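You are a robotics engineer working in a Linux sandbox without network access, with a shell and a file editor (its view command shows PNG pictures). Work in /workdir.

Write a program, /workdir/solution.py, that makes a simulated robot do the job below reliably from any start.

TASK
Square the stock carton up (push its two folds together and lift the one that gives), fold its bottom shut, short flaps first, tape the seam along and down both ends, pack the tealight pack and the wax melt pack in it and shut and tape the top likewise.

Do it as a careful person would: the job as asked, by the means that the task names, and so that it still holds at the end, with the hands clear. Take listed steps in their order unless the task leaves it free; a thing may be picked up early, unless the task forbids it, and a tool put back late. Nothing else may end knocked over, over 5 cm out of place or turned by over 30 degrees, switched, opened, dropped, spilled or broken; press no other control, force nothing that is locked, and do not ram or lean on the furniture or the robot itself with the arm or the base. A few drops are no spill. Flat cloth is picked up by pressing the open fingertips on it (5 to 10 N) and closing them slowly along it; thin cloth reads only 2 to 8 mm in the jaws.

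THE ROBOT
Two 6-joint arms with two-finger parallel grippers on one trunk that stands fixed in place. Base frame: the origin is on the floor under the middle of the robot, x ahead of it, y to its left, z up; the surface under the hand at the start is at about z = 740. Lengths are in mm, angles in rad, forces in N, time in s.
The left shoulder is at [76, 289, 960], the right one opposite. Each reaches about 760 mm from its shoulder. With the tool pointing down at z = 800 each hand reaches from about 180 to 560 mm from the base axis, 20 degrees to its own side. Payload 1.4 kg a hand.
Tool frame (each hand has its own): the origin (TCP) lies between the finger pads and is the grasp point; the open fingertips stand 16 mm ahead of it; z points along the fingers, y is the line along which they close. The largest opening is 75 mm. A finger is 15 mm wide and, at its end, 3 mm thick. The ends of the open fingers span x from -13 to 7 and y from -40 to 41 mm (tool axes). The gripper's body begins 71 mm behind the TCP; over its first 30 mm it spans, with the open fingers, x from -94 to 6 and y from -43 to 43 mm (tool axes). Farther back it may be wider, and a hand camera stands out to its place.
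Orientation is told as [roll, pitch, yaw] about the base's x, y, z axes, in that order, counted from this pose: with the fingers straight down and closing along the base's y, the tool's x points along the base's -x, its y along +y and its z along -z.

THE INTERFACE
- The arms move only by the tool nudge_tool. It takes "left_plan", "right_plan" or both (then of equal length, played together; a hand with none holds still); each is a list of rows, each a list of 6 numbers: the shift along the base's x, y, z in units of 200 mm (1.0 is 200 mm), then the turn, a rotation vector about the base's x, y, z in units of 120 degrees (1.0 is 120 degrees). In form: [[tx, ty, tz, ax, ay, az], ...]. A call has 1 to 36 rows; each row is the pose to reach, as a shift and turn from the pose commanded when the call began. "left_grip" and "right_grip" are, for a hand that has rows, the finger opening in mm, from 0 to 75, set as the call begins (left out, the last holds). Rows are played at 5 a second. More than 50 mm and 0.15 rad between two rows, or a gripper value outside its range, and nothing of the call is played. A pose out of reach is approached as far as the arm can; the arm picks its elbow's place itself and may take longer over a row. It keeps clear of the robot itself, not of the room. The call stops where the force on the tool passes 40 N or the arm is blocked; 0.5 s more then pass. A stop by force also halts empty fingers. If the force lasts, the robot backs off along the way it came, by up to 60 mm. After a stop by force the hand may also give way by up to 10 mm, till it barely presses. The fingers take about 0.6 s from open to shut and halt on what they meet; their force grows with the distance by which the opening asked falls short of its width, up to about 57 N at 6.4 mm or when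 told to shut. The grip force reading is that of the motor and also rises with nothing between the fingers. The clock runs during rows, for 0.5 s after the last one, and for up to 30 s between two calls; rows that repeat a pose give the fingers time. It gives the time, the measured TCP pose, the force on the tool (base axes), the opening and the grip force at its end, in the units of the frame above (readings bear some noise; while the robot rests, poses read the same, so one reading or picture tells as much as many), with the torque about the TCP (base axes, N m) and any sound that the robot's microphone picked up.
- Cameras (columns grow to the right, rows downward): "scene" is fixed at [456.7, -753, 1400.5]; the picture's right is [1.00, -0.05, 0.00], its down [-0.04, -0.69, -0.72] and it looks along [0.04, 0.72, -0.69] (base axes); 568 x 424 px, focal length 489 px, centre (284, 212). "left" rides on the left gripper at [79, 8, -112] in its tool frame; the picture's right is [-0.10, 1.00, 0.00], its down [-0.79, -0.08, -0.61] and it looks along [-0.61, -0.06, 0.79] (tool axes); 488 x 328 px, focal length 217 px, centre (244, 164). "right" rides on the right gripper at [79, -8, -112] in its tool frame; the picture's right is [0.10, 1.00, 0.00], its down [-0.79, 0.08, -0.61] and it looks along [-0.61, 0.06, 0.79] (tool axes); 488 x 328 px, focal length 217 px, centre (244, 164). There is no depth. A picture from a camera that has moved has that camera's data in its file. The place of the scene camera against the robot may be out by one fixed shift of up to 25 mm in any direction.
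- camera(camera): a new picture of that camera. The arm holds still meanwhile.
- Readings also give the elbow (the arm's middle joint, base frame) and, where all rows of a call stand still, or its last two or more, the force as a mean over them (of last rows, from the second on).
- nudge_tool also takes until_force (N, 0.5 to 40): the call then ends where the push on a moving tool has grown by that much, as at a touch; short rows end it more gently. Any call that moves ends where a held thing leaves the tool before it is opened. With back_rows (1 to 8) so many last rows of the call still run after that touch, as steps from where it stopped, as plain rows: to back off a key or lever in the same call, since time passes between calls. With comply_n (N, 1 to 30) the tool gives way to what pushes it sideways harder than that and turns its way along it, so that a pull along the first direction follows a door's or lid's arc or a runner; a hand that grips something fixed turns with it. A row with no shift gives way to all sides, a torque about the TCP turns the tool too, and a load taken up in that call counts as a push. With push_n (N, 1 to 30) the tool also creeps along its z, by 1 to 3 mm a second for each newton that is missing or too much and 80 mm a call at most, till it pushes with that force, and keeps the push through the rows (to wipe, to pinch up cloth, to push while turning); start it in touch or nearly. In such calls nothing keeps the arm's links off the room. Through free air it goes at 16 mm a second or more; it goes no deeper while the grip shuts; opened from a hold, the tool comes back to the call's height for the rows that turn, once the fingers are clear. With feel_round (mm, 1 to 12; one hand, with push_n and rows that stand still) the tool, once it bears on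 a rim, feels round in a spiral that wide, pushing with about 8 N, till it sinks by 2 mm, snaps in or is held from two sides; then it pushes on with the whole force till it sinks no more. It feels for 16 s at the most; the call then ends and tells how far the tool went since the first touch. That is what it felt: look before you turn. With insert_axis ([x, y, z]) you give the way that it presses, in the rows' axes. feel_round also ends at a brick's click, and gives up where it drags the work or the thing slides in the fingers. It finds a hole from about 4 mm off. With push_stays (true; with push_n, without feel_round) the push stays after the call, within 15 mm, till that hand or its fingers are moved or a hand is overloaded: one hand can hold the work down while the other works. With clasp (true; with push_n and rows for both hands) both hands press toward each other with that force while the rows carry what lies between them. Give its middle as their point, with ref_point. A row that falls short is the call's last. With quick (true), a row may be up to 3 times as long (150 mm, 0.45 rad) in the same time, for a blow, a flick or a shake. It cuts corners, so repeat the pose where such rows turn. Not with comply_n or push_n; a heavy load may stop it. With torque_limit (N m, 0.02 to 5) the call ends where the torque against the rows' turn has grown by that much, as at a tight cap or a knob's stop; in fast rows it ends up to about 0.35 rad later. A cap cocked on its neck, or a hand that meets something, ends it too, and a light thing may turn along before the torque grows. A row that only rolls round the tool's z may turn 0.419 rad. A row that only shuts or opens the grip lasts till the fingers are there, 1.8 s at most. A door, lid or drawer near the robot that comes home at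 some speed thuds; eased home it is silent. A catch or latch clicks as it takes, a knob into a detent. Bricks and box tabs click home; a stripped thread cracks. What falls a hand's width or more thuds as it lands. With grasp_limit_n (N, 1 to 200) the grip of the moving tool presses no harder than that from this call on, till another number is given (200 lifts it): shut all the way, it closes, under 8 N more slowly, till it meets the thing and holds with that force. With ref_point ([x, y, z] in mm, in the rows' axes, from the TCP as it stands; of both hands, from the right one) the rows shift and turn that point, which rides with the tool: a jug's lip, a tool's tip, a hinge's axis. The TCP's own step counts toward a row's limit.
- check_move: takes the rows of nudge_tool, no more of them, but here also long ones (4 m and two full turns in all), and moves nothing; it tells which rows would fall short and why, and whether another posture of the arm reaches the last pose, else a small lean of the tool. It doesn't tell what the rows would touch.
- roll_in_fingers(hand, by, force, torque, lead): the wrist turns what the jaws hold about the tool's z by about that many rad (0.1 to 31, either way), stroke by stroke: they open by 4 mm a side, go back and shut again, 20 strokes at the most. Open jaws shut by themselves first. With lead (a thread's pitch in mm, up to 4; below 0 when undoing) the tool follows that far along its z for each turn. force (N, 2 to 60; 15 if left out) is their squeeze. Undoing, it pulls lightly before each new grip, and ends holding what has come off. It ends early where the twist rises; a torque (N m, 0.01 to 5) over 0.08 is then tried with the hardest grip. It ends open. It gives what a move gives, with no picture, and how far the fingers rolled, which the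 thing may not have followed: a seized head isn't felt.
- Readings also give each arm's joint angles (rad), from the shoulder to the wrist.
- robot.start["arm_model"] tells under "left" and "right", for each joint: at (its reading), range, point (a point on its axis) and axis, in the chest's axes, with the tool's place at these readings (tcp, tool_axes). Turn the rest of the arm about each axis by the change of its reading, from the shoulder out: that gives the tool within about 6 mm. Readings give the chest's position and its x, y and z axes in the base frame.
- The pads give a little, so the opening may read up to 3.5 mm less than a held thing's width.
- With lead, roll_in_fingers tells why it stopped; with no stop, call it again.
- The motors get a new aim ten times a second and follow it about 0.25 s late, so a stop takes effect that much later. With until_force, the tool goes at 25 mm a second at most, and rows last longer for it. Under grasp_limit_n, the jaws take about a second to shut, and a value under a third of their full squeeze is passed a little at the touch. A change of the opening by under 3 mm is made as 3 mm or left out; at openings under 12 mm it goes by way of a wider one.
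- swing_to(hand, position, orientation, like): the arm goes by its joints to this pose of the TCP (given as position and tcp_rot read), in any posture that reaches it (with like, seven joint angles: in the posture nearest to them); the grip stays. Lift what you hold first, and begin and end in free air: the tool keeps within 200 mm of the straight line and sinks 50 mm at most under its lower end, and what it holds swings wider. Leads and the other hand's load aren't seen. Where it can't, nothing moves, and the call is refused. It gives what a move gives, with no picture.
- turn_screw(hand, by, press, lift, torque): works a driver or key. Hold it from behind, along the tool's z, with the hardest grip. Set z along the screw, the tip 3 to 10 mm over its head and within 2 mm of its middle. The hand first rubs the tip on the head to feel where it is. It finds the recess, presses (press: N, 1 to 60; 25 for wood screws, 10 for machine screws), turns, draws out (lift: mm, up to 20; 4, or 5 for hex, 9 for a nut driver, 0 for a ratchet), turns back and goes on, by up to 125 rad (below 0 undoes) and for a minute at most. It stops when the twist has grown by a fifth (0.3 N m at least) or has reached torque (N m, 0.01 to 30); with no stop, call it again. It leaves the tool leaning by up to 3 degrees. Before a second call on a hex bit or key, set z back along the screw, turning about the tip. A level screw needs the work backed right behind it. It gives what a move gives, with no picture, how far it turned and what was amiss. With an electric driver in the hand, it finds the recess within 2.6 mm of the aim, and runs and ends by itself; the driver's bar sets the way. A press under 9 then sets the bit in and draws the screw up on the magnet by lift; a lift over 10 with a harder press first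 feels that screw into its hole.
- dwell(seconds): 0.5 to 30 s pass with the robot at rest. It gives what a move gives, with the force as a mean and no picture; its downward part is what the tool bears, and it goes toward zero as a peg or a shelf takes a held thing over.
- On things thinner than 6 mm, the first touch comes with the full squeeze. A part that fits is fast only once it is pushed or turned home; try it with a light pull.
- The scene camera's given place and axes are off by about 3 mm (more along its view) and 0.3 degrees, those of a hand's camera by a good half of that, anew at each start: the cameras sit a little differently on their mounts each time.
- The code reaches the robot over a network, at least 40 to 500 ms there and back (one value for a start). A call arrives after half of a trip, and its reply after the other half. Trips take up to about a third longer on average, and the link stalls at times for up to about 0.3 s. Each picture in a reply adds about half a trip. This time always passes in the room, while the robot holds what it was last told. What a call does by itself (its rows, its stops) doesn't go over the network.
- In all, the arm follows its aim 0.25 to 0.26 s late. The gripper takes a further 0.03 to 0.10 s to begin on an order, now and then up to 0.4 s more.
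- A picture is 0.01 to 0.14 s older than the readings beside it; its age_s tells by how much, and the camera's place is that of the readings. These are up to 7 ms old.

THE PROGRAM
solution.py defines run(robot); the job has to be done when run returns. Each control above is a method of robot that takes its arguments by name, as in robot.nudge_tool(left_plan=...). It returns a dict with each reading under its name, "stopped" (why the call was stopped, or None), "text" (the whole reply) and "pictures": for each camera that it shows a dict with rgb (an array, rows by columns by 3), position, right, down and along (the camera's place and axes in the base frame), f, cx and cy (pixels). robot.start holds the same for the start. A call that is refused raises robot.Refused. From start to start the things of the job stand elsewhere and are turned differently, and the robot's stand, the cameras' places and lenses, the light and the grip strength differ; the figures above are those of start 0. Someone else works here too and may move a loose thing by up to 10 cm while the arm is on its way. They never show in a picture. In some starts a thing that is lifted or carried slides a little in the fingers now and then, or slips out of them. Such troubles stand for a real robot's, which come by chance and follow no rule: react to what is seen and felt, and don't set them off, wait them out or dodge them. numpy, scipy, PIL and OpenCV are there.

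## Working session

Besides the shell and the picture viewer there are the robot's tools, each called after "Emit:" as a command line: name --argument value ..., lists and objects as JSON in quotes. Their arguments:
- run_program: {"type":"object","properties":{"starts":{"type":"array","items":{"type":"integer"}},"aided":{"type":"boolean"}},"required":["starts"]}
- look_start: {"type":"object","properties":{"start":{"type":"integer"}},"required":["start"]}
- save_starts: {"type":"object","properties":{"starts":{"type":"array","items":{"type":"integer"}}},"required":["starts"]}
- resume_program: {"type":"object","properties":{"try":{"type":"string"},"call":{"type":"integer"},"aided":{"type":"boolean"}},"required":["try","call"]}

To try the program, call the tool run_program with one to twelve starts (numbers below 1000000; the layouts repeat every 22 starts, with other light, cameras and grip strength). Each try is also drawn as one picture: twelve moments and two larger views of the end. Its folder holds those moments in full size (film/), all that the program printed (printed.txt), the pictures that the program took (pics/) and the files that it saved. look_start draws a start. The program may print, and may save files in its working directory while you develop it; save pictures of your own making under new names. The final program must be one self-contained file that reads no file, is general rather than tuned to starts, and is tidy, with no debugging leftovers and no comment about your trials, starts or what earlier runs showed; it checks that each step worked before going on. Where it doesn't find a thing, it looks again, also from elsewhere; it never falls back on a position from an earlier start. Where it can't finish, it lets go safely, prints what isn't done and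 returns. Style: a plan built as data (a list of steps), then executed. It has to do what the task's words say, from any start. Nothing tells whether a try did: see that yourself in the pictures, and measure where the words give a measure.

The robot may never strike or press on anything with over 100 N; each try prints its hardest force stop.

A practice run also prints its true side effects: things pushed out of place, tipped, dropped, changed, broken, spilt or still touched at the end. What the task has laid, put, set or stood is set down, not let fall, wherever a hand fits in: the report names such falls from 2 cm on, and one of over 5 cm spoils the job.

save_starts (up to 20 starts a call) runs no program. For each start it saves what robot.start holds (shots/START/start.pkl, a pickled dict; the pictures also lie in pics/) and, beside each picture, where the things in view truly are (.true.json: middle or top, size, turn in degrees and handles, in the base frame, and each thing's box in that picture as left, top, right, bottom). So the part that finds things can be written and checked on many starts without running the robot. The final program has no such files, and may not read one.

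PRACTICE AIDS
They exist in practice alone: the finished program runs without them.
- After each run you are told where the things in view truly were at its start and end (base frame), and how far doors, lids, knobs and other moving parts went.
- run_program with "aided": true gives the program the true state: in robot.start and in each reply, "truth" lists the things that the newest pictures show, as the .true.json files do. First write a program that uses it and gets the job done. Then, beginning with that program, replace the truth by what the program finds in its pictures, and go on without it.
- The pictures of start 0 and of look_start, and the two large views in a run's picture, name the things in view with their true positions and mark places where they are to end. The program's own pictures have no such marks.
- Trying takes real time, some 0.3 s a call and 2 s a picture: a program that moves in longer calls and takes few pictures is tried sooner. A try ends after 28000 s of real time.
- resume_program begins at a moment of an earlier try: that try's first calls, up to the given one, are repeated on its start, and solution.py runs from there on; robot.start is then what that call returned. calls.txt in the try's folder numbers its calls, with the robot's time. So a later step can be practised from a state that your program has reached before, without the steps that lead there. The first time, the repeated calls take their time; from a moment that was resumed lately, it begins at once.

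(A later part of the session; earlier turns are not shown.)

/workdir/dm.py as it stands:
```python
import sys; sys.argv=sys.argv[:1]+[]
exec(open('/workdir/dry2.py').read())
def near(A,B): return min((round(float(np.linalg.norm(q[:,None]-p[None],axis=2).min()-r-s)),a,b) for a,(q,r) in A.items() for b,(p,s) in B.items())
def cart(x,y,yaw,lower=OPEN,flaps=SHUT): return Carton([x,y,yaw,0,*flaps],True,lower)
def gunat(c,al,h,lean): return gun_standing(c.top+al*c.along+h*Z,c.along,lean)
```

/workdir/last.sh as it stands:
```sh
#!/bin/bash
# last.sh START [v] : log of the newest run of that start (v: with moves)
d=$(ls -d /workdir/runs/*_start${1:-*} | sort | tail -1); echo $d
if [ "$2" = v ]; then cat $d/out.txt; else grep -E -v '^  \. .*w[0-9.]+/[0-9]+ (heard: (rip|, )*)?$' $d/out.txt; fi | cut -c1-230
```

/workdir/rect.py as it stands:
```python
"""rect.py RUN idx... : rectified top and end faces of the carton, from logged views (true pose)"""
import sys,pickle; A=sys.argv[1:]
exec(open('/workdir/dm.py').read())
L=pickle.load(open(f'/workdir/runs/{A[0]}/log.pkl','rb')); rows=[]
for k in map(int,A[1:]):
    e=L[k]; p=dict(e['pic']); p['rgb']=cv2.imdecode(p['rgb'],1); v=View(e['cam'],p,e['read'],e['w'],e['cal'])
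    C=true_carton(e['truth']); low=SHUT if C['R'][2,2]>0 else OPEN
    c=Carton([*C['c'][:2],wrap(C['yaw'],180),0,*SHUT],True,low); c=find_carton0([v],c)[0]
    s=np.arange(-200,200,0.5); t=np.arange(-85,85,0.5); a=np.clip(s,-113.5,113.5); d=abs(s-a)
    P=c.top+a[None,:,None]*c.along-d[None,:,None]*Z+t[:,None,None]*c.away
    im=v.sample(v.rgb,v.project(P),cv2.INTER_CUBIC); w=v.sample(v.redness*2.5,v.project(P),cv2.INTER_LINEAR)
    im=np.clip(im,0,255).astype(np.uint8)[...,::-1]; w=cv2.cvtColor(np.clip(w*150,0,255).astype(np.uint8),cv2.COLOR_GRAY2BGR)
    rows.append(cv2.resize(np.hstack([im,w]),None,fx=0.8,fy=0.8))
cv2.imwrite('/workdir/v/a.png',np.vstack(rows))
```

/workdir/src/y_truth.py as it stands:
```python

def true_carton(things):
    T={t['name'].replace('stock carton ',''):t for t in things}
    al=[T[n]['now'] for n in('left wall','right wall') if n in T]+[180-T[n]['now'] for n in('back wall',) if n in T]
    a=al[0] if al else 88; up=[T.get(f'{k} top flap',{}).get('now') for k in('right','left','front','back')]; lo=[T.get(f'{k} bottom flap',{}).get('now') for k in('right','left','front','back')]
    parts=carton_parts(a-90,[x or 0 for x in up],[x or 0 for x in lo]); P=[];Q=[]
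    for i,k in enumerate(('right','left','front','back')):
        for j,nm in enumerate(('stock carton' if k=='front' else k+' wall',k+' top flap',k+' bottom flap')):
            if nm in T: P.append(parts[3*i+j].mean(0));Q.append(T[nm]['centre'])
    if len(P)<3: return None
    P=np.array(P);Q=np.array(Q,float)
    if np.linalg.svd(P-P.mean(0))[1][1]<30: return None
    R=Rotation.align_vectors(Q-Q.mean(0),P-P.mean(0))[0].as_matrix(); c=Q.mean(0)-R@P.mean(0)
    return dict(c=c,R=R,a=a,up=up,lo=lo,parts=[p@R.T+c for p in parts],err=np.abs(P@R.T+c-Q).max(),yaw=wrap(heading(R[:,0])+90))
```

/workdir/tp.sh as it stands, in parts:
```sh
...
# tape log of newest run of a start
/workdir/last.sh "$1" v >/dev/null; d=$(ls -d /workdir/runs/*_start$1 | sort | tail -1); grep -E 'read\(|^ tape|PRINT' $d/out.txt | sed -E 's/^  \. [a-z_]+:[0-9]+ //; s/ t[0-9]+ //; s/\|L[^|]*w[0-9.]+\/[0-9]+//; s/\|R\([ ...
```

```bash
cd /workdir && cat > lg.sh <<'E'
#!/bin/bash
# lg.sh RUNDIR : compact log without moves
grep -E -v '^  \. .*w[0-9.]+/[0-9]+ .*$' /workdir/runs/$1*/out.txt | sed -E 's/ up \([^)]*\)//; s/skew //; s/yaw //g; s/ real.*//' | grep -v ' conf ' | cut -c1-${2:-150}; grep -h -E 'stopped|!!' /workdir/runs/$1*/out.txt | cut -c1-260
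E
chmod +x lg.sh; ./lg.sh 063; grep -E 'fold_long' runs/063_start9/out.txt | sed -E 's/ e\(.*box/ box/; s/ \|[LR]\([^)]*\)//' | head -18
```

```text
== 7 fold the bottom's long flaps call 121 t218
 carton #3 see_ q0.96 (433,-67,871) -9 2 (86,85,43,48) TRUE (431,-74,871) -8 a 88 top -0/1/-0/- bot 98/92/49/48
== 8 tape the bottom call 134 t245
 carton #7 see_ q0.95 (479,-67,871) 54 2 (86,83,53,49) TRUE (477,-76,871) 54 a 88 top -0/1/-0/1 bot 98/92/49/48
 gun #9 q0.96 (422,-505,50) TRUE (418,-502,769) 51.0 tilt 0
 gun #10 q0.96 (430,-505,49) TRUE (426,-503,769) 49.0 tilt 0
 carton #12 see_ q0.95 (475,-72,871) 54 3 (86,89,89,96) TRUE (475,-78,870) 54 a 88 top -0/1/2/-1 bot 98/92/90/90
 carton #16 see_ q0.93 (470,-76,871) 2 2 (84,87,89,90) TRUE (470,-82,871) 2 a 88 top -0/1/1/- bot 98/92/90/90
 carton #18 see_ q0.93 (470,-76,871) 2 2 (84,87,88,90) TRUE (470,-82,871) 2 a 88 top -0/1/1/- bot 98/92/90/90
 tape [1.0, 0.0, 1.0] []
PRINT Could not tape the bottom: the tape doesn't cover the seam and both ends
 carton #20 see_ q0.92 (471,-76,871) 2 2 (83,88,93,98) TRUE (470,-82,871) 2 a 88 top -0/1/1/- bot 98/92/90/90
== 8 tape the bottom call 213 t406
 carton #24 see_ q0.95 (479,-70,871) 55 2 (85,88,88,91) TRUE (477,-76,871) 55 a 88 top -0/1/-0/1 bot 98/92/90/90
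 gun #26 q0.95 (429,-506,49) TRUE (426,-503,769) 49.0 tilt 0
 gun #27 q0.98 (447,-500,48) TRUE (443,-497,769) 48.0 tilt 0
 carton #29 see_ q0.96 (482,-67,871) 53 3 (85,89,85,91) TRUE (482,-73,871) 53 a 88 top -0/1/2/-1 bot 98/92/90/90
 carton #33 see_ q0.94 (468,-76,871) 4 2 (83,87,88,88) TRUE (468,-82,871) 4 a 88 top -0/1/1/- bot 98/92/90/90
 carton #35 see_ q0.92 (468,-75,871) 4 2 (83,88,89,88) TRUE (468,-82,871) 4 a 88 top -0/1/1/- bot 98/92/90/90
 tape [1.0, 1.0, 1.0] []
== 9 lay the carton on its side call 285 t558
 carton #39 see_ q0.87 (532,-59,823) 2 -2 (0,0,-0,0) TRUE (533,-66,823) 2 a 88 top 0/1/0/1 bot 97/92/90/90
== 10 stand it on its bottom call 295 t577
 carton #43 see_ q0.93 (447,83,794) -2 -2 (1,3,6,3) TRUE (448,77,793) -2 a 88 top 1/-1/0/1 bot 95/91/90/90
== 11 spread the top's short flaps call 315 t612
 carton #47 see_ q0.86 (444,88,794) -3 -3 (-11,3,5,3) TRUE (447,82,793) -3 a 88 top -12/-12/0/1 bot 95/91/90/90
== 12 pack the tealight pack call 326 t628
 tealight pack #48 q1.00 (463,415,-1) TRUE (456,409,760) 179.0 tilt 0
 tealight pack #49 q1.00 (465,412,-1) TRUE (456,409,760) 179.0 tilt 0
 tealight pack #51 q1.00 (473,124,86) TRUE (471,118,767) 86.0 tilt 0
 carton #53 see_ q0.89 (444,89,794) -3 -3 (-12,2,6,3) TRUE (447,82,793) -3 a 88 top -12/-12/0/1 bot 95/90/90/90
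== 13 pack the wax melt pack call 346 t666
 wax melt pack #54 q1.00 (395,327,-0) TRUE (388,321,758) 180.0 tilt 0
 wax melt pack #56 q0.98 (405,108,87) TRUE (404,102,765) 87.0 tilt 3
 carton #58 see_ q0.91 (435,90,794) -4 -2 (-12,-5,2,1) TRUE (438,83,793) -4 a 88 top -12/-12/-1/-0 bot 95/90/90/90
== 14 fold the top's short flaps call 364 t700
 carton #62 see_ q0.97 (434,91,794) -4 -3 (89,92,1,30) TRUE (435,86,793) -4 a 88 top 97/88/29/-0 bot 94/90/90/90
== 15 fold the top's long flaps call 385 t759
 carton #66 see_ q0.97 (455,112,794) 14 -3 (86,91,51,48) TRUE (454,106,792) 14 a 88 top 97/89/48/23 bot 94/90/90/90
== 16 tape the top call 398 t785
 gun #67 q0.78 (441,-496,48) TRUE (443,-497,769) 48.0 tilt 0
 gun #68 q0.75 (419,-500,51) TRUE (420,-501,769) 51.0 tilt 0
 carton #72 see_ q0.98 (494,4,794) 52 -3 (86,90,25,49) TRUE (493,-4,792) 52 a 88 top 97/89/48/23 bot 94/90/90/90
PRINT Could not tape the top: the long flaps stand open
 carton #74 see_ q0.97 (494,4,794) 52 -3 (87,90,24,49) TRUE (493,-4,792) 52 a 88 top 97/89/48/23 bot 94/90/90/90
== 16 tape the top call 428 t834
 carton #78 see_ q0.95 (477,-8,794) 4 -2 (88,90,25,51) TRUE (477,-15,792) 4 a 88 top 97/89/48/23 bot 94/90/90/90
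 carton #82 see_ q0.98 (476,-14,794) -3 -2 (86,85,47,52) TRUE (475,-19,792) -2 a 88 top 97/89/51/48 bot 94/90/90/90
 carton #86 see_ q0.97 (496,4,794) 53 -2 (86,88,54,53) TRUE (495,-3,792) 53 a 88 top 97/89/51/48 bot 94/90/90/90
 gun #88 q0.96 (422,-503,50) TRUE (420,-501,769) 51.0 tilt 0
PRINT Could not tape the top: the roller doesn't meet the carton's end
 gun #89 q0.96 (439,-511,49) TRUE (435,-510,769) 49.0 tilt 0
 carton #91 see_ q0.97 (497,3,794) 53 -2 (80,87,58,55) TRUE (496,-5,792) 53 a 88 top 97/89/53/53 bot 94/90/90/90
 gun #92 q0.76 (433,-509,48) TRUE (435,-510,769) 49.0 tilt 0
 gun #93 q0.77 (500,-489,9) TRUE (500,-494,769) 9.0 tilt 0
PRINT Not done: tape the top; put the tape gun back
== end call 501
  . fold_long_flaps:1322 c122 t221 box(429,-68)1 a88 105/104/-1/0 
  . fold_long_flaps:1326 c125 t224 box(428,-69)2 a88 99/98/-1/-0 
  . fold_long_flaps:1327 c126 t229 box(421,-65)-12 a92 98/93/90/4 
  . fold_long_flaps:1330 c127 t231 box(426,-70)-11 a91 98/92/49/1 
  . fold_long_flaps:1326 c128 t233 box(426,-70)-11 a91 98/92/49/1 
  . fold_long_flaps:1327 c129 t238 box(432,-74)-8 a88 98/92/49/90 
  . fold_long_flaps:1330 c130 t239 box(431,-74)-8 a88 98/92/49/48 
  . fold_long_flaps:1332 c131 t241 box(431,-74)-8 a88 98/92/49/48 
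  . fold_long_flaps:1322 c386 t763 box(435,86)-4 a88 97/88/29/-0 
  . fold_long_flaps:1326 c389 t765 box(435,86)-4 a88 97/88/29/-0 
  . fold_long_flaps:1327 c390 t771 box(450,116)13 a88 97/88/29/48 
  . fold_long_flaps:1330 c391 t773 box(450,115)13 a88 97/88/29/23 
  . fold_long_flaps:1326 c392 t774 box(442,112)10 a88 97/88/32/23 
  . fold_long_flaps:1327 c393 t778 box(444,112)10 a88 97/90/90/23 
  . fold_long_flaps:1330 c394 t780 box(454,106)14 a88 97/89/48/23 
  . fold_long_flaps:1332 c395 t781 box(454,106)14 a88 97/89/48/23 
  . fold_long_flaps:1322 c440 t856 box(477,-15)4 a88 97/89/48/23 
  . fold_long_flaps:1326 c443 t858 box(477,-16)4 a88 97/-/48/23 
```

```bash
cd /workdir && cat tp.sh; f(){ grep -E 'draw_tape|hold_down' | sed -E 's/^  \. [a-z_]+:[0-9]+ //; s/ \|R\([^)]*\) e\([^)]*\) F\([^)]*\) w[0-9./]+//; s/ e\([^)]*\) F\([^)]*\) w[0-9./]+//; s/ a88//; s/ tilt/ /; s/heard: //' | cut -c1-130; }; awk '/== 8.*call 134/,/PRINT/' runs/063_start9/out.txt | f; echo; awk '/== 16.*call 428/,/PRINT/' runs/063_start9/out.txt | f; python3 rect.py 063_start9 17 18
```

```text
#!/bin/bash
# tape log of newest run of a start
/workdir/last.sh "$1" v >/dev/null; d=$(ls -d /workdir/runs/*_start$1 | sort | tail -1); grep -E 'read\(|^ tape|PRINT' $d/out.txt | sed -E 's/^  \. [a-z_]+:[0-9]+ //; s/ t[0-9]+ //; s/\|L[^|]*w[0-9.]+\/[0-9]+//; s/\|R\([^)]*\)//; s/heard: //' | cut -c1-170
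c146 t267 |L(411,-16,1034) box(477,-76)54 98/92/49/48 
c148 t270 |L(413,-19,961) box(477,-76)54 98/92/63/63 
c149 t274 |L(405,-8,926) box(476,-77)54 98/92/90/90 
c156 t296 read(-145,-1,-6)-9 true(-146,11,-16)-10 92 box(476,-78)54 98/92/90/90 
c157 t297 read(-141,0,-47)-8 true(-142,10,-55)-9 93 box(476,-78)54 98/92/90/90 
c158 t299 |L(407,-11,929) read(-119,-3,-60)-10 true(-125,8,-69)-10 92 box(476,-78)54 98/92/90/90 
c159 t300 read(-119,-3,-35)-10 true(-126,8,-44)-9 92 box(476,-78)54 98/92/90/90 rip
c160 t302 read(-119,-3,-12)-10 true(-125,8,-22)-10 92 box(476,-78)54 98/92/90/90 
c161 t305 |L(405,-9,926) read(-101,-1,22)-3 true(-104,10,12)-3 92 box(476,-78)54 98/92/90/90 rip
c162 t307 read(-98,0,16)-2 true(-99,9,12)-2 92 box(476,-78)54 98/92/90/90 rip
c163 t309 read(-81,-2,17)4 true(-84,8,12)4 92 box(476,-78)54 98/92/90/90 rip
c164 t310 read(-50,-4,17)7 true(-54,7,11)7 91 box(476,-78)54 98/92/90/90 rip
c165 t312 read(-23,-5,16)10 true(-27,6,11)10 91 box(476,-78)54 98/92/90/90 rip
c166 t315 |L(399,-6,963) read(-23,-5,16)10 true(-29,6,11)11 91 box(476,-78)54 98/92/90/90 
c167 t318 |L(489,10,954) read(-22,-5,16)10 true(-28,7,11)10 91 box(476,-78)54 98/92/90/90 
c168 t320 |L(489,9,932) read(-22,-5,16)10 true(-26,7,11)10 91 box(476,-78)54 98/92/90/90 
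c169 t323 |L(488,11,925) read(-22,-5,16)10 true(-26,7,11)10 91 box(476,-78)54 98/92/90/90 
c170 t325 read(9,-7,16)18 true(2,9,11)19 91 box(474,-79)54 98/92/90/90 rip
c171 t327 read(38,-9,14)28 true(28,9,11)29 90 box(474,-80)54 98/92/90/90 rip
c172 t329 read(64,-10,13)37 true(53,9,11)38 90 box(474,-80)54 98/92/90/90 rip
c173 t331 read(87,-11,11)45 true(74,8,10)47 89 box(474,-80)54 98/92/90/90 rip
c174 t332 read(109,-11,10)52 true(96,9,10)54 89 box(474,-80)54 98/92/90/90 rip
c175 t336 read(148,0,-12)54 true(138,14,-15)56 90 box(474,-80)54 98/92/90/90 
c176 t338 |L(486,9,924) read(131,-4,-12)56 true(126,15,-17)56 90 box(474,-81)54 98/92/90/90 
c177 t339 read(131,-4,-27)56 true(127,15,-32)56 91 box(474,-81)54 98/92/90/90 
c178 t340 read(131,-4,-46)55 true(126,14,-50)56 91 box(474,-81)54 98/92/90/90 
c179 t341 read(132,-5,-50)47 true(127,13,-57)48 90 box(474,-81)54 98/92/90/90 
c180 t342 read(132,-5,-48)40 true(127,13,-56)41 91 box(474,-81)54 98/92/90/90 snap
c181 t346 |L(487,7,926) read(194,1,49)38 true(187,16,42)39 91 box(474,-81)54 98/92/90/90 
c182 t350 |L(504,91,1022) read(195,1,49)38 true(187,14,41)39 91 box(475,-79)54 98/92/90/90 

c464 t899 |L(429,56,959) box(495,-3)53 97/89/51/48 
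c466 t902 |L(430,56,883) box(495,-3)53 97/89/62/62 
c467 t907 |L(418,69,848) box(495,-3)53 97/90/90/90 
c476 t930 read(-139,-7,-6)-10 true(-144,58,-2)-10 110 box(495,-3)53 97/90/90/90 
c477 t932 read(-140,-2,-57)-10 true(-147,62,-52)-9 110 box(495,-3)53 97/90/90/90 
c478 t934 |L(420,65,851) read(-60,-6,-53)-19 true(-61,73,-49)-19 109 box(495,-3)53 97/90/90/90 
```

View /workdir/v/a.png

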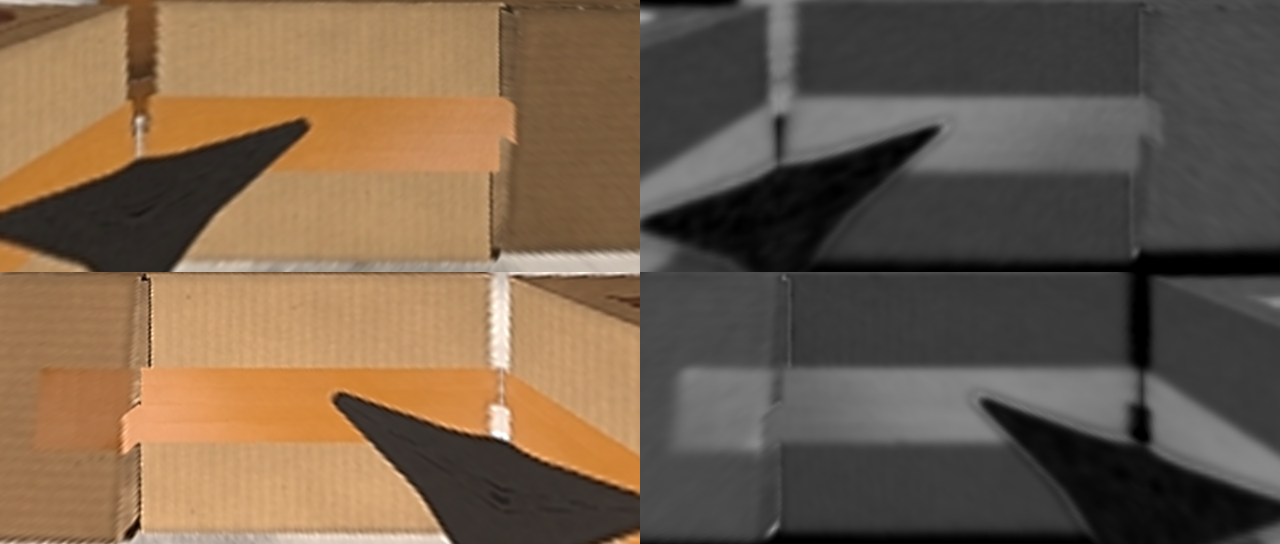

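```bash
cd /workdir && grep -E ' c(46[89]|47[0-9]|48[0-6]) ' runs/063_start9/out.txt | cut -c1-190; grep -E ' c(15[0-5]|22[6-9]|23[0-5]) ' runs/063_start9/out.txt | cut -c1-150; ls runs/063_start9 runs/063_start9/film; grep -h -o -E 'tilt[0-9]+' runs/05[3-8]*/out.txt runs/061_start4/out.txt | sort | uniq -c
```

```text
  . take_gun:1025 c468 t914 |R(399,-557,863) e(2,-3,1) F(-3,4,-0) w60.5/0 
  . take_gun:1035 c470 t916 |R(399,-558,760) e(-1,-2,-2) F(-4,4,3) w60.5/0 
  . take_gun:1036 c471 t917 |R(400,-556,759) e(-2,-1,-4) F(1,-2,-1) w60.5/0 
  . take_gun:1036 c472 t918 |R(400,-556,760) e(-3,-1,-7) F(3,-3,-2) w60.5/0 
  . take_gun:1037 c473 t920 |R(399,-556,760) e(-3,-1,-7) F(2,-3,-0) w21.8/56 
  . take_gun:1040 c474 t922 |R(404,-556,852) e(-5,-2,-13) F(-2,-0,-8) w21.8/56 
  . seal:1475 c475 t929 |R(675,-123,1106) e(2,1,-45) F(-13,-1,-8) w21.8/55 
  . draw_tape:1410 c476 t930 |R(664,-116,1030) e(-5,1,-48) F(5,0,-1) w21.6/56 read(-139,-7,-6)-10 true(-144,58,-2)-10 tilt110 box(495,-3)53 a88 97/90/90/90 
  . draw_tape:1411 c477 t932 |R(667,-114,980) e(-5,-1,-48) F(1,1,-2) w21.6/57 read(-140,-2,-57)-10 true(-147,62,-52)-9 tilt110 box(495,-3)53 a88 97/90/90/90 
  . draw_tape:1412 c478 t934 |R(631,-73,970) e(3,-3,-29) F(0,-0,-4) w21.6/56 |L(420,65,851) e(69,-40,75) F(-7,7,25) w44.8/0 read(-60,-6,-53)-19 true(-61,73,-49)-19 tilt109 box(495,-3)53 a88 
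  . carry_back:1470 c479 t937 |R(663,-99,1084) e(2,-3,-43) F(2,1,-5) w21.6/56 read(-95,-12,65)-21 true(-93,72,66)-21 tilt107 
  . carry_back:1471 c480 t939 |R(678,-125,1101) e(4,-1,-50) F(8,0,-3) w21.8/56 read(-165,-4,61)-7 true(-168,59,63)-6 tilt108 
  . lay_gun:1044 c481 t946 |R(413,-552,884) e(5,1,-1) F(2,-2,-1) w21.8/56 
  . lay_gun:1045 c482 t949 |R(412,-562,795) e(11,-6,35) F(-1,-0,15) w21.4/56 
  . lay_gun:1046 c483 t950 |R(397,-556,756) e(-3,-0,-4) F(0,-2,1) w59.6/0 
  . lay_gun:1048 c484 t952 |R(399,-558,860) e(-2,-2,-2) F(-0,-0,-2) w59.6/0 
  . back_off:1495 c486 t954 |L(427,60,866) e(6,-5,15) F(-2,1,4) w59.9/1 
  . take_gun:1025 c150 t281 |R(393,-554,859) e(-2,0,-3) F(-2,2,0) w59.8/0 
  . take_gun:1035 c152 t284 |R(398,-559,763) e(-1,-1,1) F(1,-0,2) w59.8/0 
  . take_gun:1037 c153 t285 |R(397,-559,762) e(-2,-1,-0) F(1,2,3) w21.8/56 
  . take_gun:1040 c154 t287 |R(400,-562,852) e(-8,-6,-13) F(-3,3,-7) w21.8/56 
  . seal:1475 c155 t294 |R(663,-191,1186) e(6,-1,-35) F(-16,1,-11) w21.8/56 
  . hold_down:1378 c227 t428 |L(403,-12,940) e(-1,3,0) F(1,0,3) w75.1/0 box(478,-77)55 a88 98/92/90/90 
  . hold_down:1380 c228 t433 |L(398,-7,926) e(69,-60,96) F(-3,2,28) w44.8/0 box(482,-72)53 a88 98/92/90/90 
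  . take_gun:1025 c229 t440 |R(405,-556,859) e(-1,2,-3) F(-4,4,-1) w60.5/0 
  . take_gun:1035 c231 t442 |R(405,-558,763) e(-1,0,1) F(0,-1,2) w60.5/0 
  . take_gun:1037 c232 t444 |R(404,-557,762) e(-1,1,0) F(1,-1,3) w21.8/56 
  . take_gun:1040 c233 t446 |R(405,-561,852) e(-9,-4,-13) F(1,-0,-7) w21.8/56 
  . seal:1475 c234 t454 |R(664,-187,1191) e(5,1,-30) F(-13,-0,-9) w21.8/56 
  . draw_tape:1410 c235 t455 |R(656,-184,1112) e(2,-0,-36) F(13,-1,-1) w21.8/57 read(-146,-2,-2)-9 true(-148,4,-6)-9 tilt89 box(482,-72)53 a88 98/92/9
runs/063_start9:
calls.txt
film
film.png
log.pkl
out.txt
pics
printed.txt
solution.py
states.pkl

runs/063_start9/film:
00_218s.png
01_258s.png
02_295s.png
03_346s.png
04_390s.png
05_456s.png
06_510s.png
07_602s.png
08_669s.png
09_785s.png
10_872s.png
11_984s.png
      1 tilt101
      1 tilt104
      1 tilt107
      1 tilt110
      6 tilt87
     19 tilt88
     43 tilt89
     14 tilt90
      6 tilt91
     11 tilt92
     11 tilt93
      5 tilt94
      1 tilt98
```

```bash
cd /workdir && ls && wc -l src/* && cat mk.sh && cat src/a_geo.py src/d_arms.py
```

```text
__pycache__
an.py
an2.py
bot.py
cal.py
cal2.py
clasp.py
coll.py
crop.py
dm.py
dry.py
dry2.py
e1.py
e2.py
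e3.py
e4.py
e5.py
ed.py
fold.py
fr.py
gun.py
kin.py
last.sh
lg.sh
lib0.py
mk.sh
mont.py
pack.py
pics
rect.py
runs
sh.py
shots
solution.py
sq.py
src
srch.py
srch2.py
srch3.py
srch4.py
start0
t1.py
tab.py
tab2.py
tape.py
tp.sh
v
  181 src/a_geo.py
  181 src/b_see.py
  176 src/c_things.py
  142 src/d_arms.py
  147 src/e_poses.py
  244 src/f_job.py
  299 src/g_carton.py
  129 src/h_tape.py
   57 src/i_plan.py
   14 src/y_truth.py
  112 src/z_dev.py
 1682 total
#!/bin/bash
# mk.sh final | mk.sh ['python overrides']
cd /workdir
if [ "$1" = final ]; then cat src/[a-i]_*.py > solution.py; else (cat src/[a-i]_*.py src/y_truth.py src/z_dev.py; echo "$1") > solution.py; fi
python3 -m py_compile solution.py
"""Squares up a flat carton, shuts and tapes its bottom, packs it, and shuts and tapes its top.

Lengths are in mm, forces in N and angles in degrees, joint angles apart. A pose is (position, axes).
"""
import itertools

import cv2
import numpy as np
from scipy.spatial.transform import Rotation

X, Y, Z = np.eye(3)
LEFT, RIGHT = HANDS = ("left", "right")
SIDE = {LEFT: 1, RIGHT: -1}
TABLE = 740.0


# ---------------------------------------------------------------- geometry

def vec(*values):
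    return np.array(values, float)


def norm(v):
    return float(np.linalg.norm(v))


def unit(v):
    return v / norm(v)


def level(v):
    return v * vec(1, 1, 0)


def sin(a):
    return np.sin(np.radians(a))


def cos(a):
    return np.cos(np.radians(a))


def wrap(a, period=360):
    return (a + period / 2) % period - period / 2


def heading(v):
    return np.degrees(np.arctan2(v[1], v[0]))


def spin(w):
    """Rotation matrix of a rotation vector in rad."""
    return cv2.Rodrigues(np.asarray(w, float))[0]


def rotvec(R):
    return Rotation.from_matrix(R).as_rotvec()


def rot(axis, angle):
    return spin(unit(axis) * np.radians(angle))


def tool(z, x):
    """Tool axes with the fingers along z and the camera's side toward x."""
    z = unit(z)
    x = unit(x - z * (z @ x))
    return np.column_stack([x, np.cross(z, x), z])


def tip_at(point, R, across=0.0):
    """Pose that puts a fingertip, so far off the tool's axis, at a point."""
    return point - R @ vec(0, across, 16), R


def moved(pose, shift):
    return pose[0] + shift, pose[1]


def swung(pose, pivot, R):
    return pivot + R @ (pose[0] - pivot), R @ pose[1]


def between(a, b, t):
    return a[0] + (b[0] - a[0]) * t, spin(rotvec(b[1] @ a[1].T) * t) @ a[1]


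# ---------------------------------------------------------------- the arms

DOWN = np.diag([-1.0, 1.0, -1.0])
BASE = {LEFT: vec(60, 300, 960), RIGHT: vec(60, -300, 960)}
LIMITS = np.array([[-2.583, 3.019], [-1.536, 2.059], [0.035, 3.054],
                   [-1.536, 1.536], [0.035, 3.107], [-2.059, 2.059]])
SHOULDER, UPPER_ARM, FOREARM, ELBOW_BEND, WRIST = 20.0, 264.0, 252.2, 0.2403, 73.9
WRIST_TO_TCP = vec(44.2, 0, 166.4)
STIFFNESS = vec(80, 80, 80, 10, 10, 10)  # N m per rad


def chain(hand, q):
    """Tool pose at these joint angles, and a point and the axis of each joint."""
    g = -SIDE[hand]
    A = spin(Z * g * q[0])
    shoulder = BASE[hand] + A @ X * SHOULDER
    elbow = shoulder + A @ spin(Y * q[1]) @ Z * UPPER_ARM
    pitch = elbow + A @ spin(Y * (q[1] + q[2] - ELBOW_BEND)) @ Z * FOREARM
    B = A @ spin(Y * (q[1] + q[2] + q[3]))
    wrist = pitch + B @ Z * WRIST
    R = B @ spin(X * g * (q[4] - np.pi / 2)) @ spin(Z * g * q[5])
    points = np.array([BASE[hand], shoulder, elbow, pitch, wrist, wrist])
    axes = np.array([g * Z, A[:, 1], A[:, 1], A[:, 1], g * B[:, 0], g * R[:, 2]])
    return (wrist + R @ WRIST_TO_TCP, R), points, axes


def forward(hand, q):
    return chain(hand, q)[0]


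def inverse(hand, pose):
    """Joint angles for a pose, and the room left to the limits (below 0: out of reach)."""
    g = -SIDE[hand]
    wrist = pose[0] - pose[1] @ WRIST_TO_TCP - BASE[hand]
    azimuth = np.arctan2(wrist[1], wrist[0])
    R = spin(-Z * azimuth) @ pose[1]
    yaw = np.arcsin(np.clip(-R[1, 2], -1, 1))
    pitch = (np.arctan2(R[0, 2], R[2, 2]) + 1) % (2 * np.pi) - 1
    rest = (spin(Y * pitch) @ spin(X * yaw)).T @ R
    r = np.hypot(wrist[0], wrist[1]) - SHOULDER - WRIST * np.sin(pitch)
    z = wrist[2] - WRIST * np.cos(pitch)
    span = np.hypot(r, z)
    bend = np.arccos(np.clip((span ** 2 - UPPER_ARM ** 2 - FOREARM ** 2) / (2 * UPPER_ARM * FOREARM), -1, 1))
    lift = np.arctan2(r, z) - np.arctan2(FOREARM * np.sin(bend), UPPER_ARM + FOREARM * np.cos(bend))
    q = vec(g * azimuth, lift, bend + ELBOW_BEND, pitch - lift - bend - ELBOW_BEND,
            np.pi / 2 + g * yaw, g * np.arctan2(rest[1, 0], rest[0, 0]))
    return q, min((q - LIMITS[:, 0]).min(), (LIMITS[:, 1] - q).min(), (UPPER_ARM + FOREARM - span) / 100)


def room(hand, *poses):
    return min(inverse(hand, pose)[1] for pose in poses)


def first_in_reach(hand, poses, margin=0.06):
    return next((pose for pose in poses if room(hand, pose) > margin), None)


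def joint_torques(hand, q, force, at=None):
    """Torques in N m that a force at a point (the TCP if none is given) puts on the joints."""
    pose, points, axes = chain(hand, q)
    return np.cross(axes, (pose[0] if at is None else at) - points) @ force / 1000


def weight_levers(hand, q):
    """How far, in m, the hand's middle stands out from each joint's axis."""
    p, R = forward(hand, q)
    return joint_torques(hand, q, Z, p - 90 * R[:, 2])


def pushing(hand, pose, force, at=None, weight=0.0, weight_at=None):
    """The aim at which the soft joints, held at pose, give this force and bear this weight."""
    q = inverse(hand, pose)[0]
    torques = joint_torques(hand, q, force, at) + joint_torques(hand, q, weight * Z, weight_at)
    return forward(hand, q + torques / STIFFNESS)


def within_reach(hand, pose, margin=0.08):
    """The pose, leant away from the arm's base about the fingertips as far as the reach needs."""
    tip = pose[0] + 16 * pose[1][:, 2]
    axis = np.cross(tip - BASE[hand], Z)
    return first_in_reach(hand, (swung(pose, tip, rot(axis, angle)) for angle in range(0, 42, 2)), margin) or pose


def leaning(hand, along, inward, outward):
    """Tool axes: fingers down and closing along a line, tipped toward the other hand and away from the robot."""
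    away = np.cross(along, Z)
    return rot(away, -SIDE[hand] * inward) @ tool(away * sin(outward) - Z * cos(outward), -away)


def watching(hand, target, offset, roll=0.0):
    """Pose whose camera, at target + offset, has the target in the clear part of its picture."""
    R = rot(np.cross(offset, Z), 24) @ tool(-offset, level(offset))
    R = rot(offset, roll) @ R
    return within_reach(hand, (target + offset - R @ vec(79, 0, -112), R))


# ---------------------------------------------------------------- moving

FRICTION = vec(4.7, 1.0, 7.9, 6.4, 8.1, 6.8)   # mrad by which each joint trails its aim,
LOAD_FRICTION = vec(0, 30, 12.6, 46, 7, 0)     # and more for each m of lever
SAG = vec(0, -1.3, 12.4, -13.5, 0, 0)
MOST_ROWS, LONGEST_ROW, WIDEST_ROW = 36, 48.0, 0.14


class Trouble(Exception):
    """Something is not as the step needs it."""


def require(condition, complaint):
    if not condition:
        raise Trouble(complaint)


def each(make, *args, **options):
    return {hand: make(hand, *args, **options) for hand in HANDS}


def gap_between(a, b, step, turn):
    """How many rows of this length (mm) and turn (rad) lie between two poses."""
    return max(norm(a[0] - b[0]) / step, norm(rotvec(a[1] @ b[1].T)) / turn)


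def filled(keys, step, turn):
    """Rows through these keys, each a pose for every hand that moves; the first key is left out."""
    rows = []
    for a, b in zip(keys, keys[1:]):
        n = max(1, int(np.ceil(max(gap_between(a[hand], b[hand], step, turn) for hand in a))))
        rows += [{hand: between(a[hand], b[hand], k / n) for hand in a} for k in range(1, n + 1)]
    return rows


class Arms:
    """Moves the hands to true poses, making up for the joints' offsets and friction."""

    def __init__(self, robot):
        self.robot, self.reply, self.heard = robot, robot.start, ""
        self.calibration = {hand: np.zeros(9) for hand in HANDS}
        self.slack = {hand: np.zeros(6) for hand in HANDS}
        self.sent, self.aim = each(self.reading), each(self.reading)
        self.adrift = set(HANDS)

    def reading(self, hand):
        turn = Rotation.from_euler("xyz", self.reply[f"{hand}_tcp_rot"])
        return vec(*self.reply[f"{hand}_position"]), turn.as_matrix() @ DOWN

    def pose(self, hand):
        return forward(hand, inverse(hand, self.reading(hand))[0] + np.radians(self.calibration[hand][:6]))

    def tip(self, hand):
        p, R = self.pose(hand)
        return p + 16 * R[:, 2]

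    def opening(self, hand):
        return self.reply[f"{hand}_grip_width"]

    def squeeze(self, hand):
        return self.reply[f"{hand}_grip_force"]

    def order(self, hand, pose):
        """What to ask of the arm so that it comes from its last aim to this one."""
        q = inverse(hand, pose)[0]
        self.slack[hand] = np.clip(self.slack[hand] + (q - inverse(hand, self.aim[hand])[0]) / 0.012, -1, 1)
        self.aim[hand] = pose
        levers = weight_levers(hand, q)
        q += (self.slack[hand] * (FRICTION + LOAD_FRICTION * abs(levers)) + SAG * levers) / 1000
        q = np.clip(q - np.radians(self.calibration[hand][:6]), LIMITS[:, 0] + 0.01, LIMITS[:, 1] - 0.01)
        q[2] = max(q[2], ELBOW_BEND + 0.1)
        return forward(hand, q)

    def go(self, paths, step=30, turn=0.10, grip=None, hold=0, brushing=False, **options):
        """Moves hands straight through a pose or a list of poses each, in step with each other.

        With brushing, the fingers may slip off what they touch.
        """
        paths = {hand: path if isinstance(path, list) else [path] for hand, path in paths.items()}
        keys = [{hand: path[min(k, len(path) - 1)] for hand, path in paths.items()}
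                for k in range(max(map(len, paths.values())))]
        rows = filled([{hand: self.aim[hand] for hand in paths}] + keys, step, turn) + keys[-1:] * hold
        orders = [{hand: self.order(hand, pose) for hand, pose in row.items()} for row in rows]
        orders = filled([{hand: self.sent[hand] for hand in paths}] + orders, LONGEST_ROW, WIDEST_ROW)
        if grip is not None:
            options.update({f"{hand}_grip": float(grip[hand] if isinstance(grip, dict) else grip) for hand in paths})
        for first in range(0, len(orders), MOST_ROWS):
            stop = self.play(orders[first:first + MOST_ROWS], options)
            if stop and brushing and "left the tool" in stop:
                return self.go(keys[-1], step, turn, hold=hold, brushing=True, **options)
            require(not stop, stop)

    def play(self, orders, options):
        """One call of the robot; gives why it stopped, if it did."""
        plans = {f"{hand}_plan": [[*map(float, (row[hand][0] - p) / 200),
                                   *map(float, np.degrees(rotvec(row[hand][1] @ R.T)) / 120)] for row in orders]
                 for hand, (p, R) in self.sent.items() if hand in orders[0]}
        self.reply = self.robot.nudge_tool(**plans, **options)
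        self.heard += " ".join(line for line in self.reply["text"].splitlines() if line.startswith("heard"))
        self.sent.update(orders[-1])
        stop = self.reply["stopped"] or ("a pose was out of reach" if "out of reach" in self.reply["text"] else None)
        if stop:
            for hand in orders[0]:
                self.sent[hand], self.aim[hand] = self.reading(hand), self.pose(hand)
                self.adrift.add(hand)
        return stop

    def travel(self, paths, **options):
        """Like go, but on the curves that the joints make from pose to pose."""
        def curve(hand, path):
            qs = [inverse(hand, pose)[0] for pose in [self.aim[hand]] + (path if isinstance(path, list) else [path])]
            return [forward(hand, a + (b - a) * k / pieces) for a, b in zip(qs, qs[1:]) for k in range(1, pieces + 1)]

        pieces = 5
        self.go({hand: curve(hand, path) for hand, path in paths.items()}, **{"step": 40, "turn": 0.12, **options})

    def grip(self, hands, opening, force=200, hold=3):
        self.go({hand: self.aim[hand] for hand in hands}, grip=opening, hold=hold, grasp_limit_n=force, brushing=True)

    def wait(self, seconds):
        self.reply = self.robot.dwell(seconds=seconds)

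    def settle(self, hand, pose):
        """Takes out what is left between a hand in free air and a pose."""
        for _ in range(2):
            p, R = self.pose(hand)
            if norm(pose[0] - p) > 2.5:
                self.go({hand: (self.aim[hand][0] + pose[0] - p, pose[1] @ R.T @ self.aim[hand][1])}, hold=1)

    def regain(self):
        """After a stop, the pose from which rows count is only roughly known; in free air this fixes it anew."""
        for hand in sorted(self.adrift):
            p, R = self.sent[hand]
            self.reply = self.robot.swing_to(hand=hand, position=p.tolist(), like=self.reply[f"{hand}_joint angles"],
                                             orientation=Rotation.from_matrix(R @ DOWN).as_euler("xyz").tolist())
        self.adrift.clear()

    def look(self, *hands):
        return [View(hand, self.robot.camera(camera=hand)["pictures"][hand], self.reading(hand), self.opening(hand),
                     self.calibration[hand]) for hand in hands]
```

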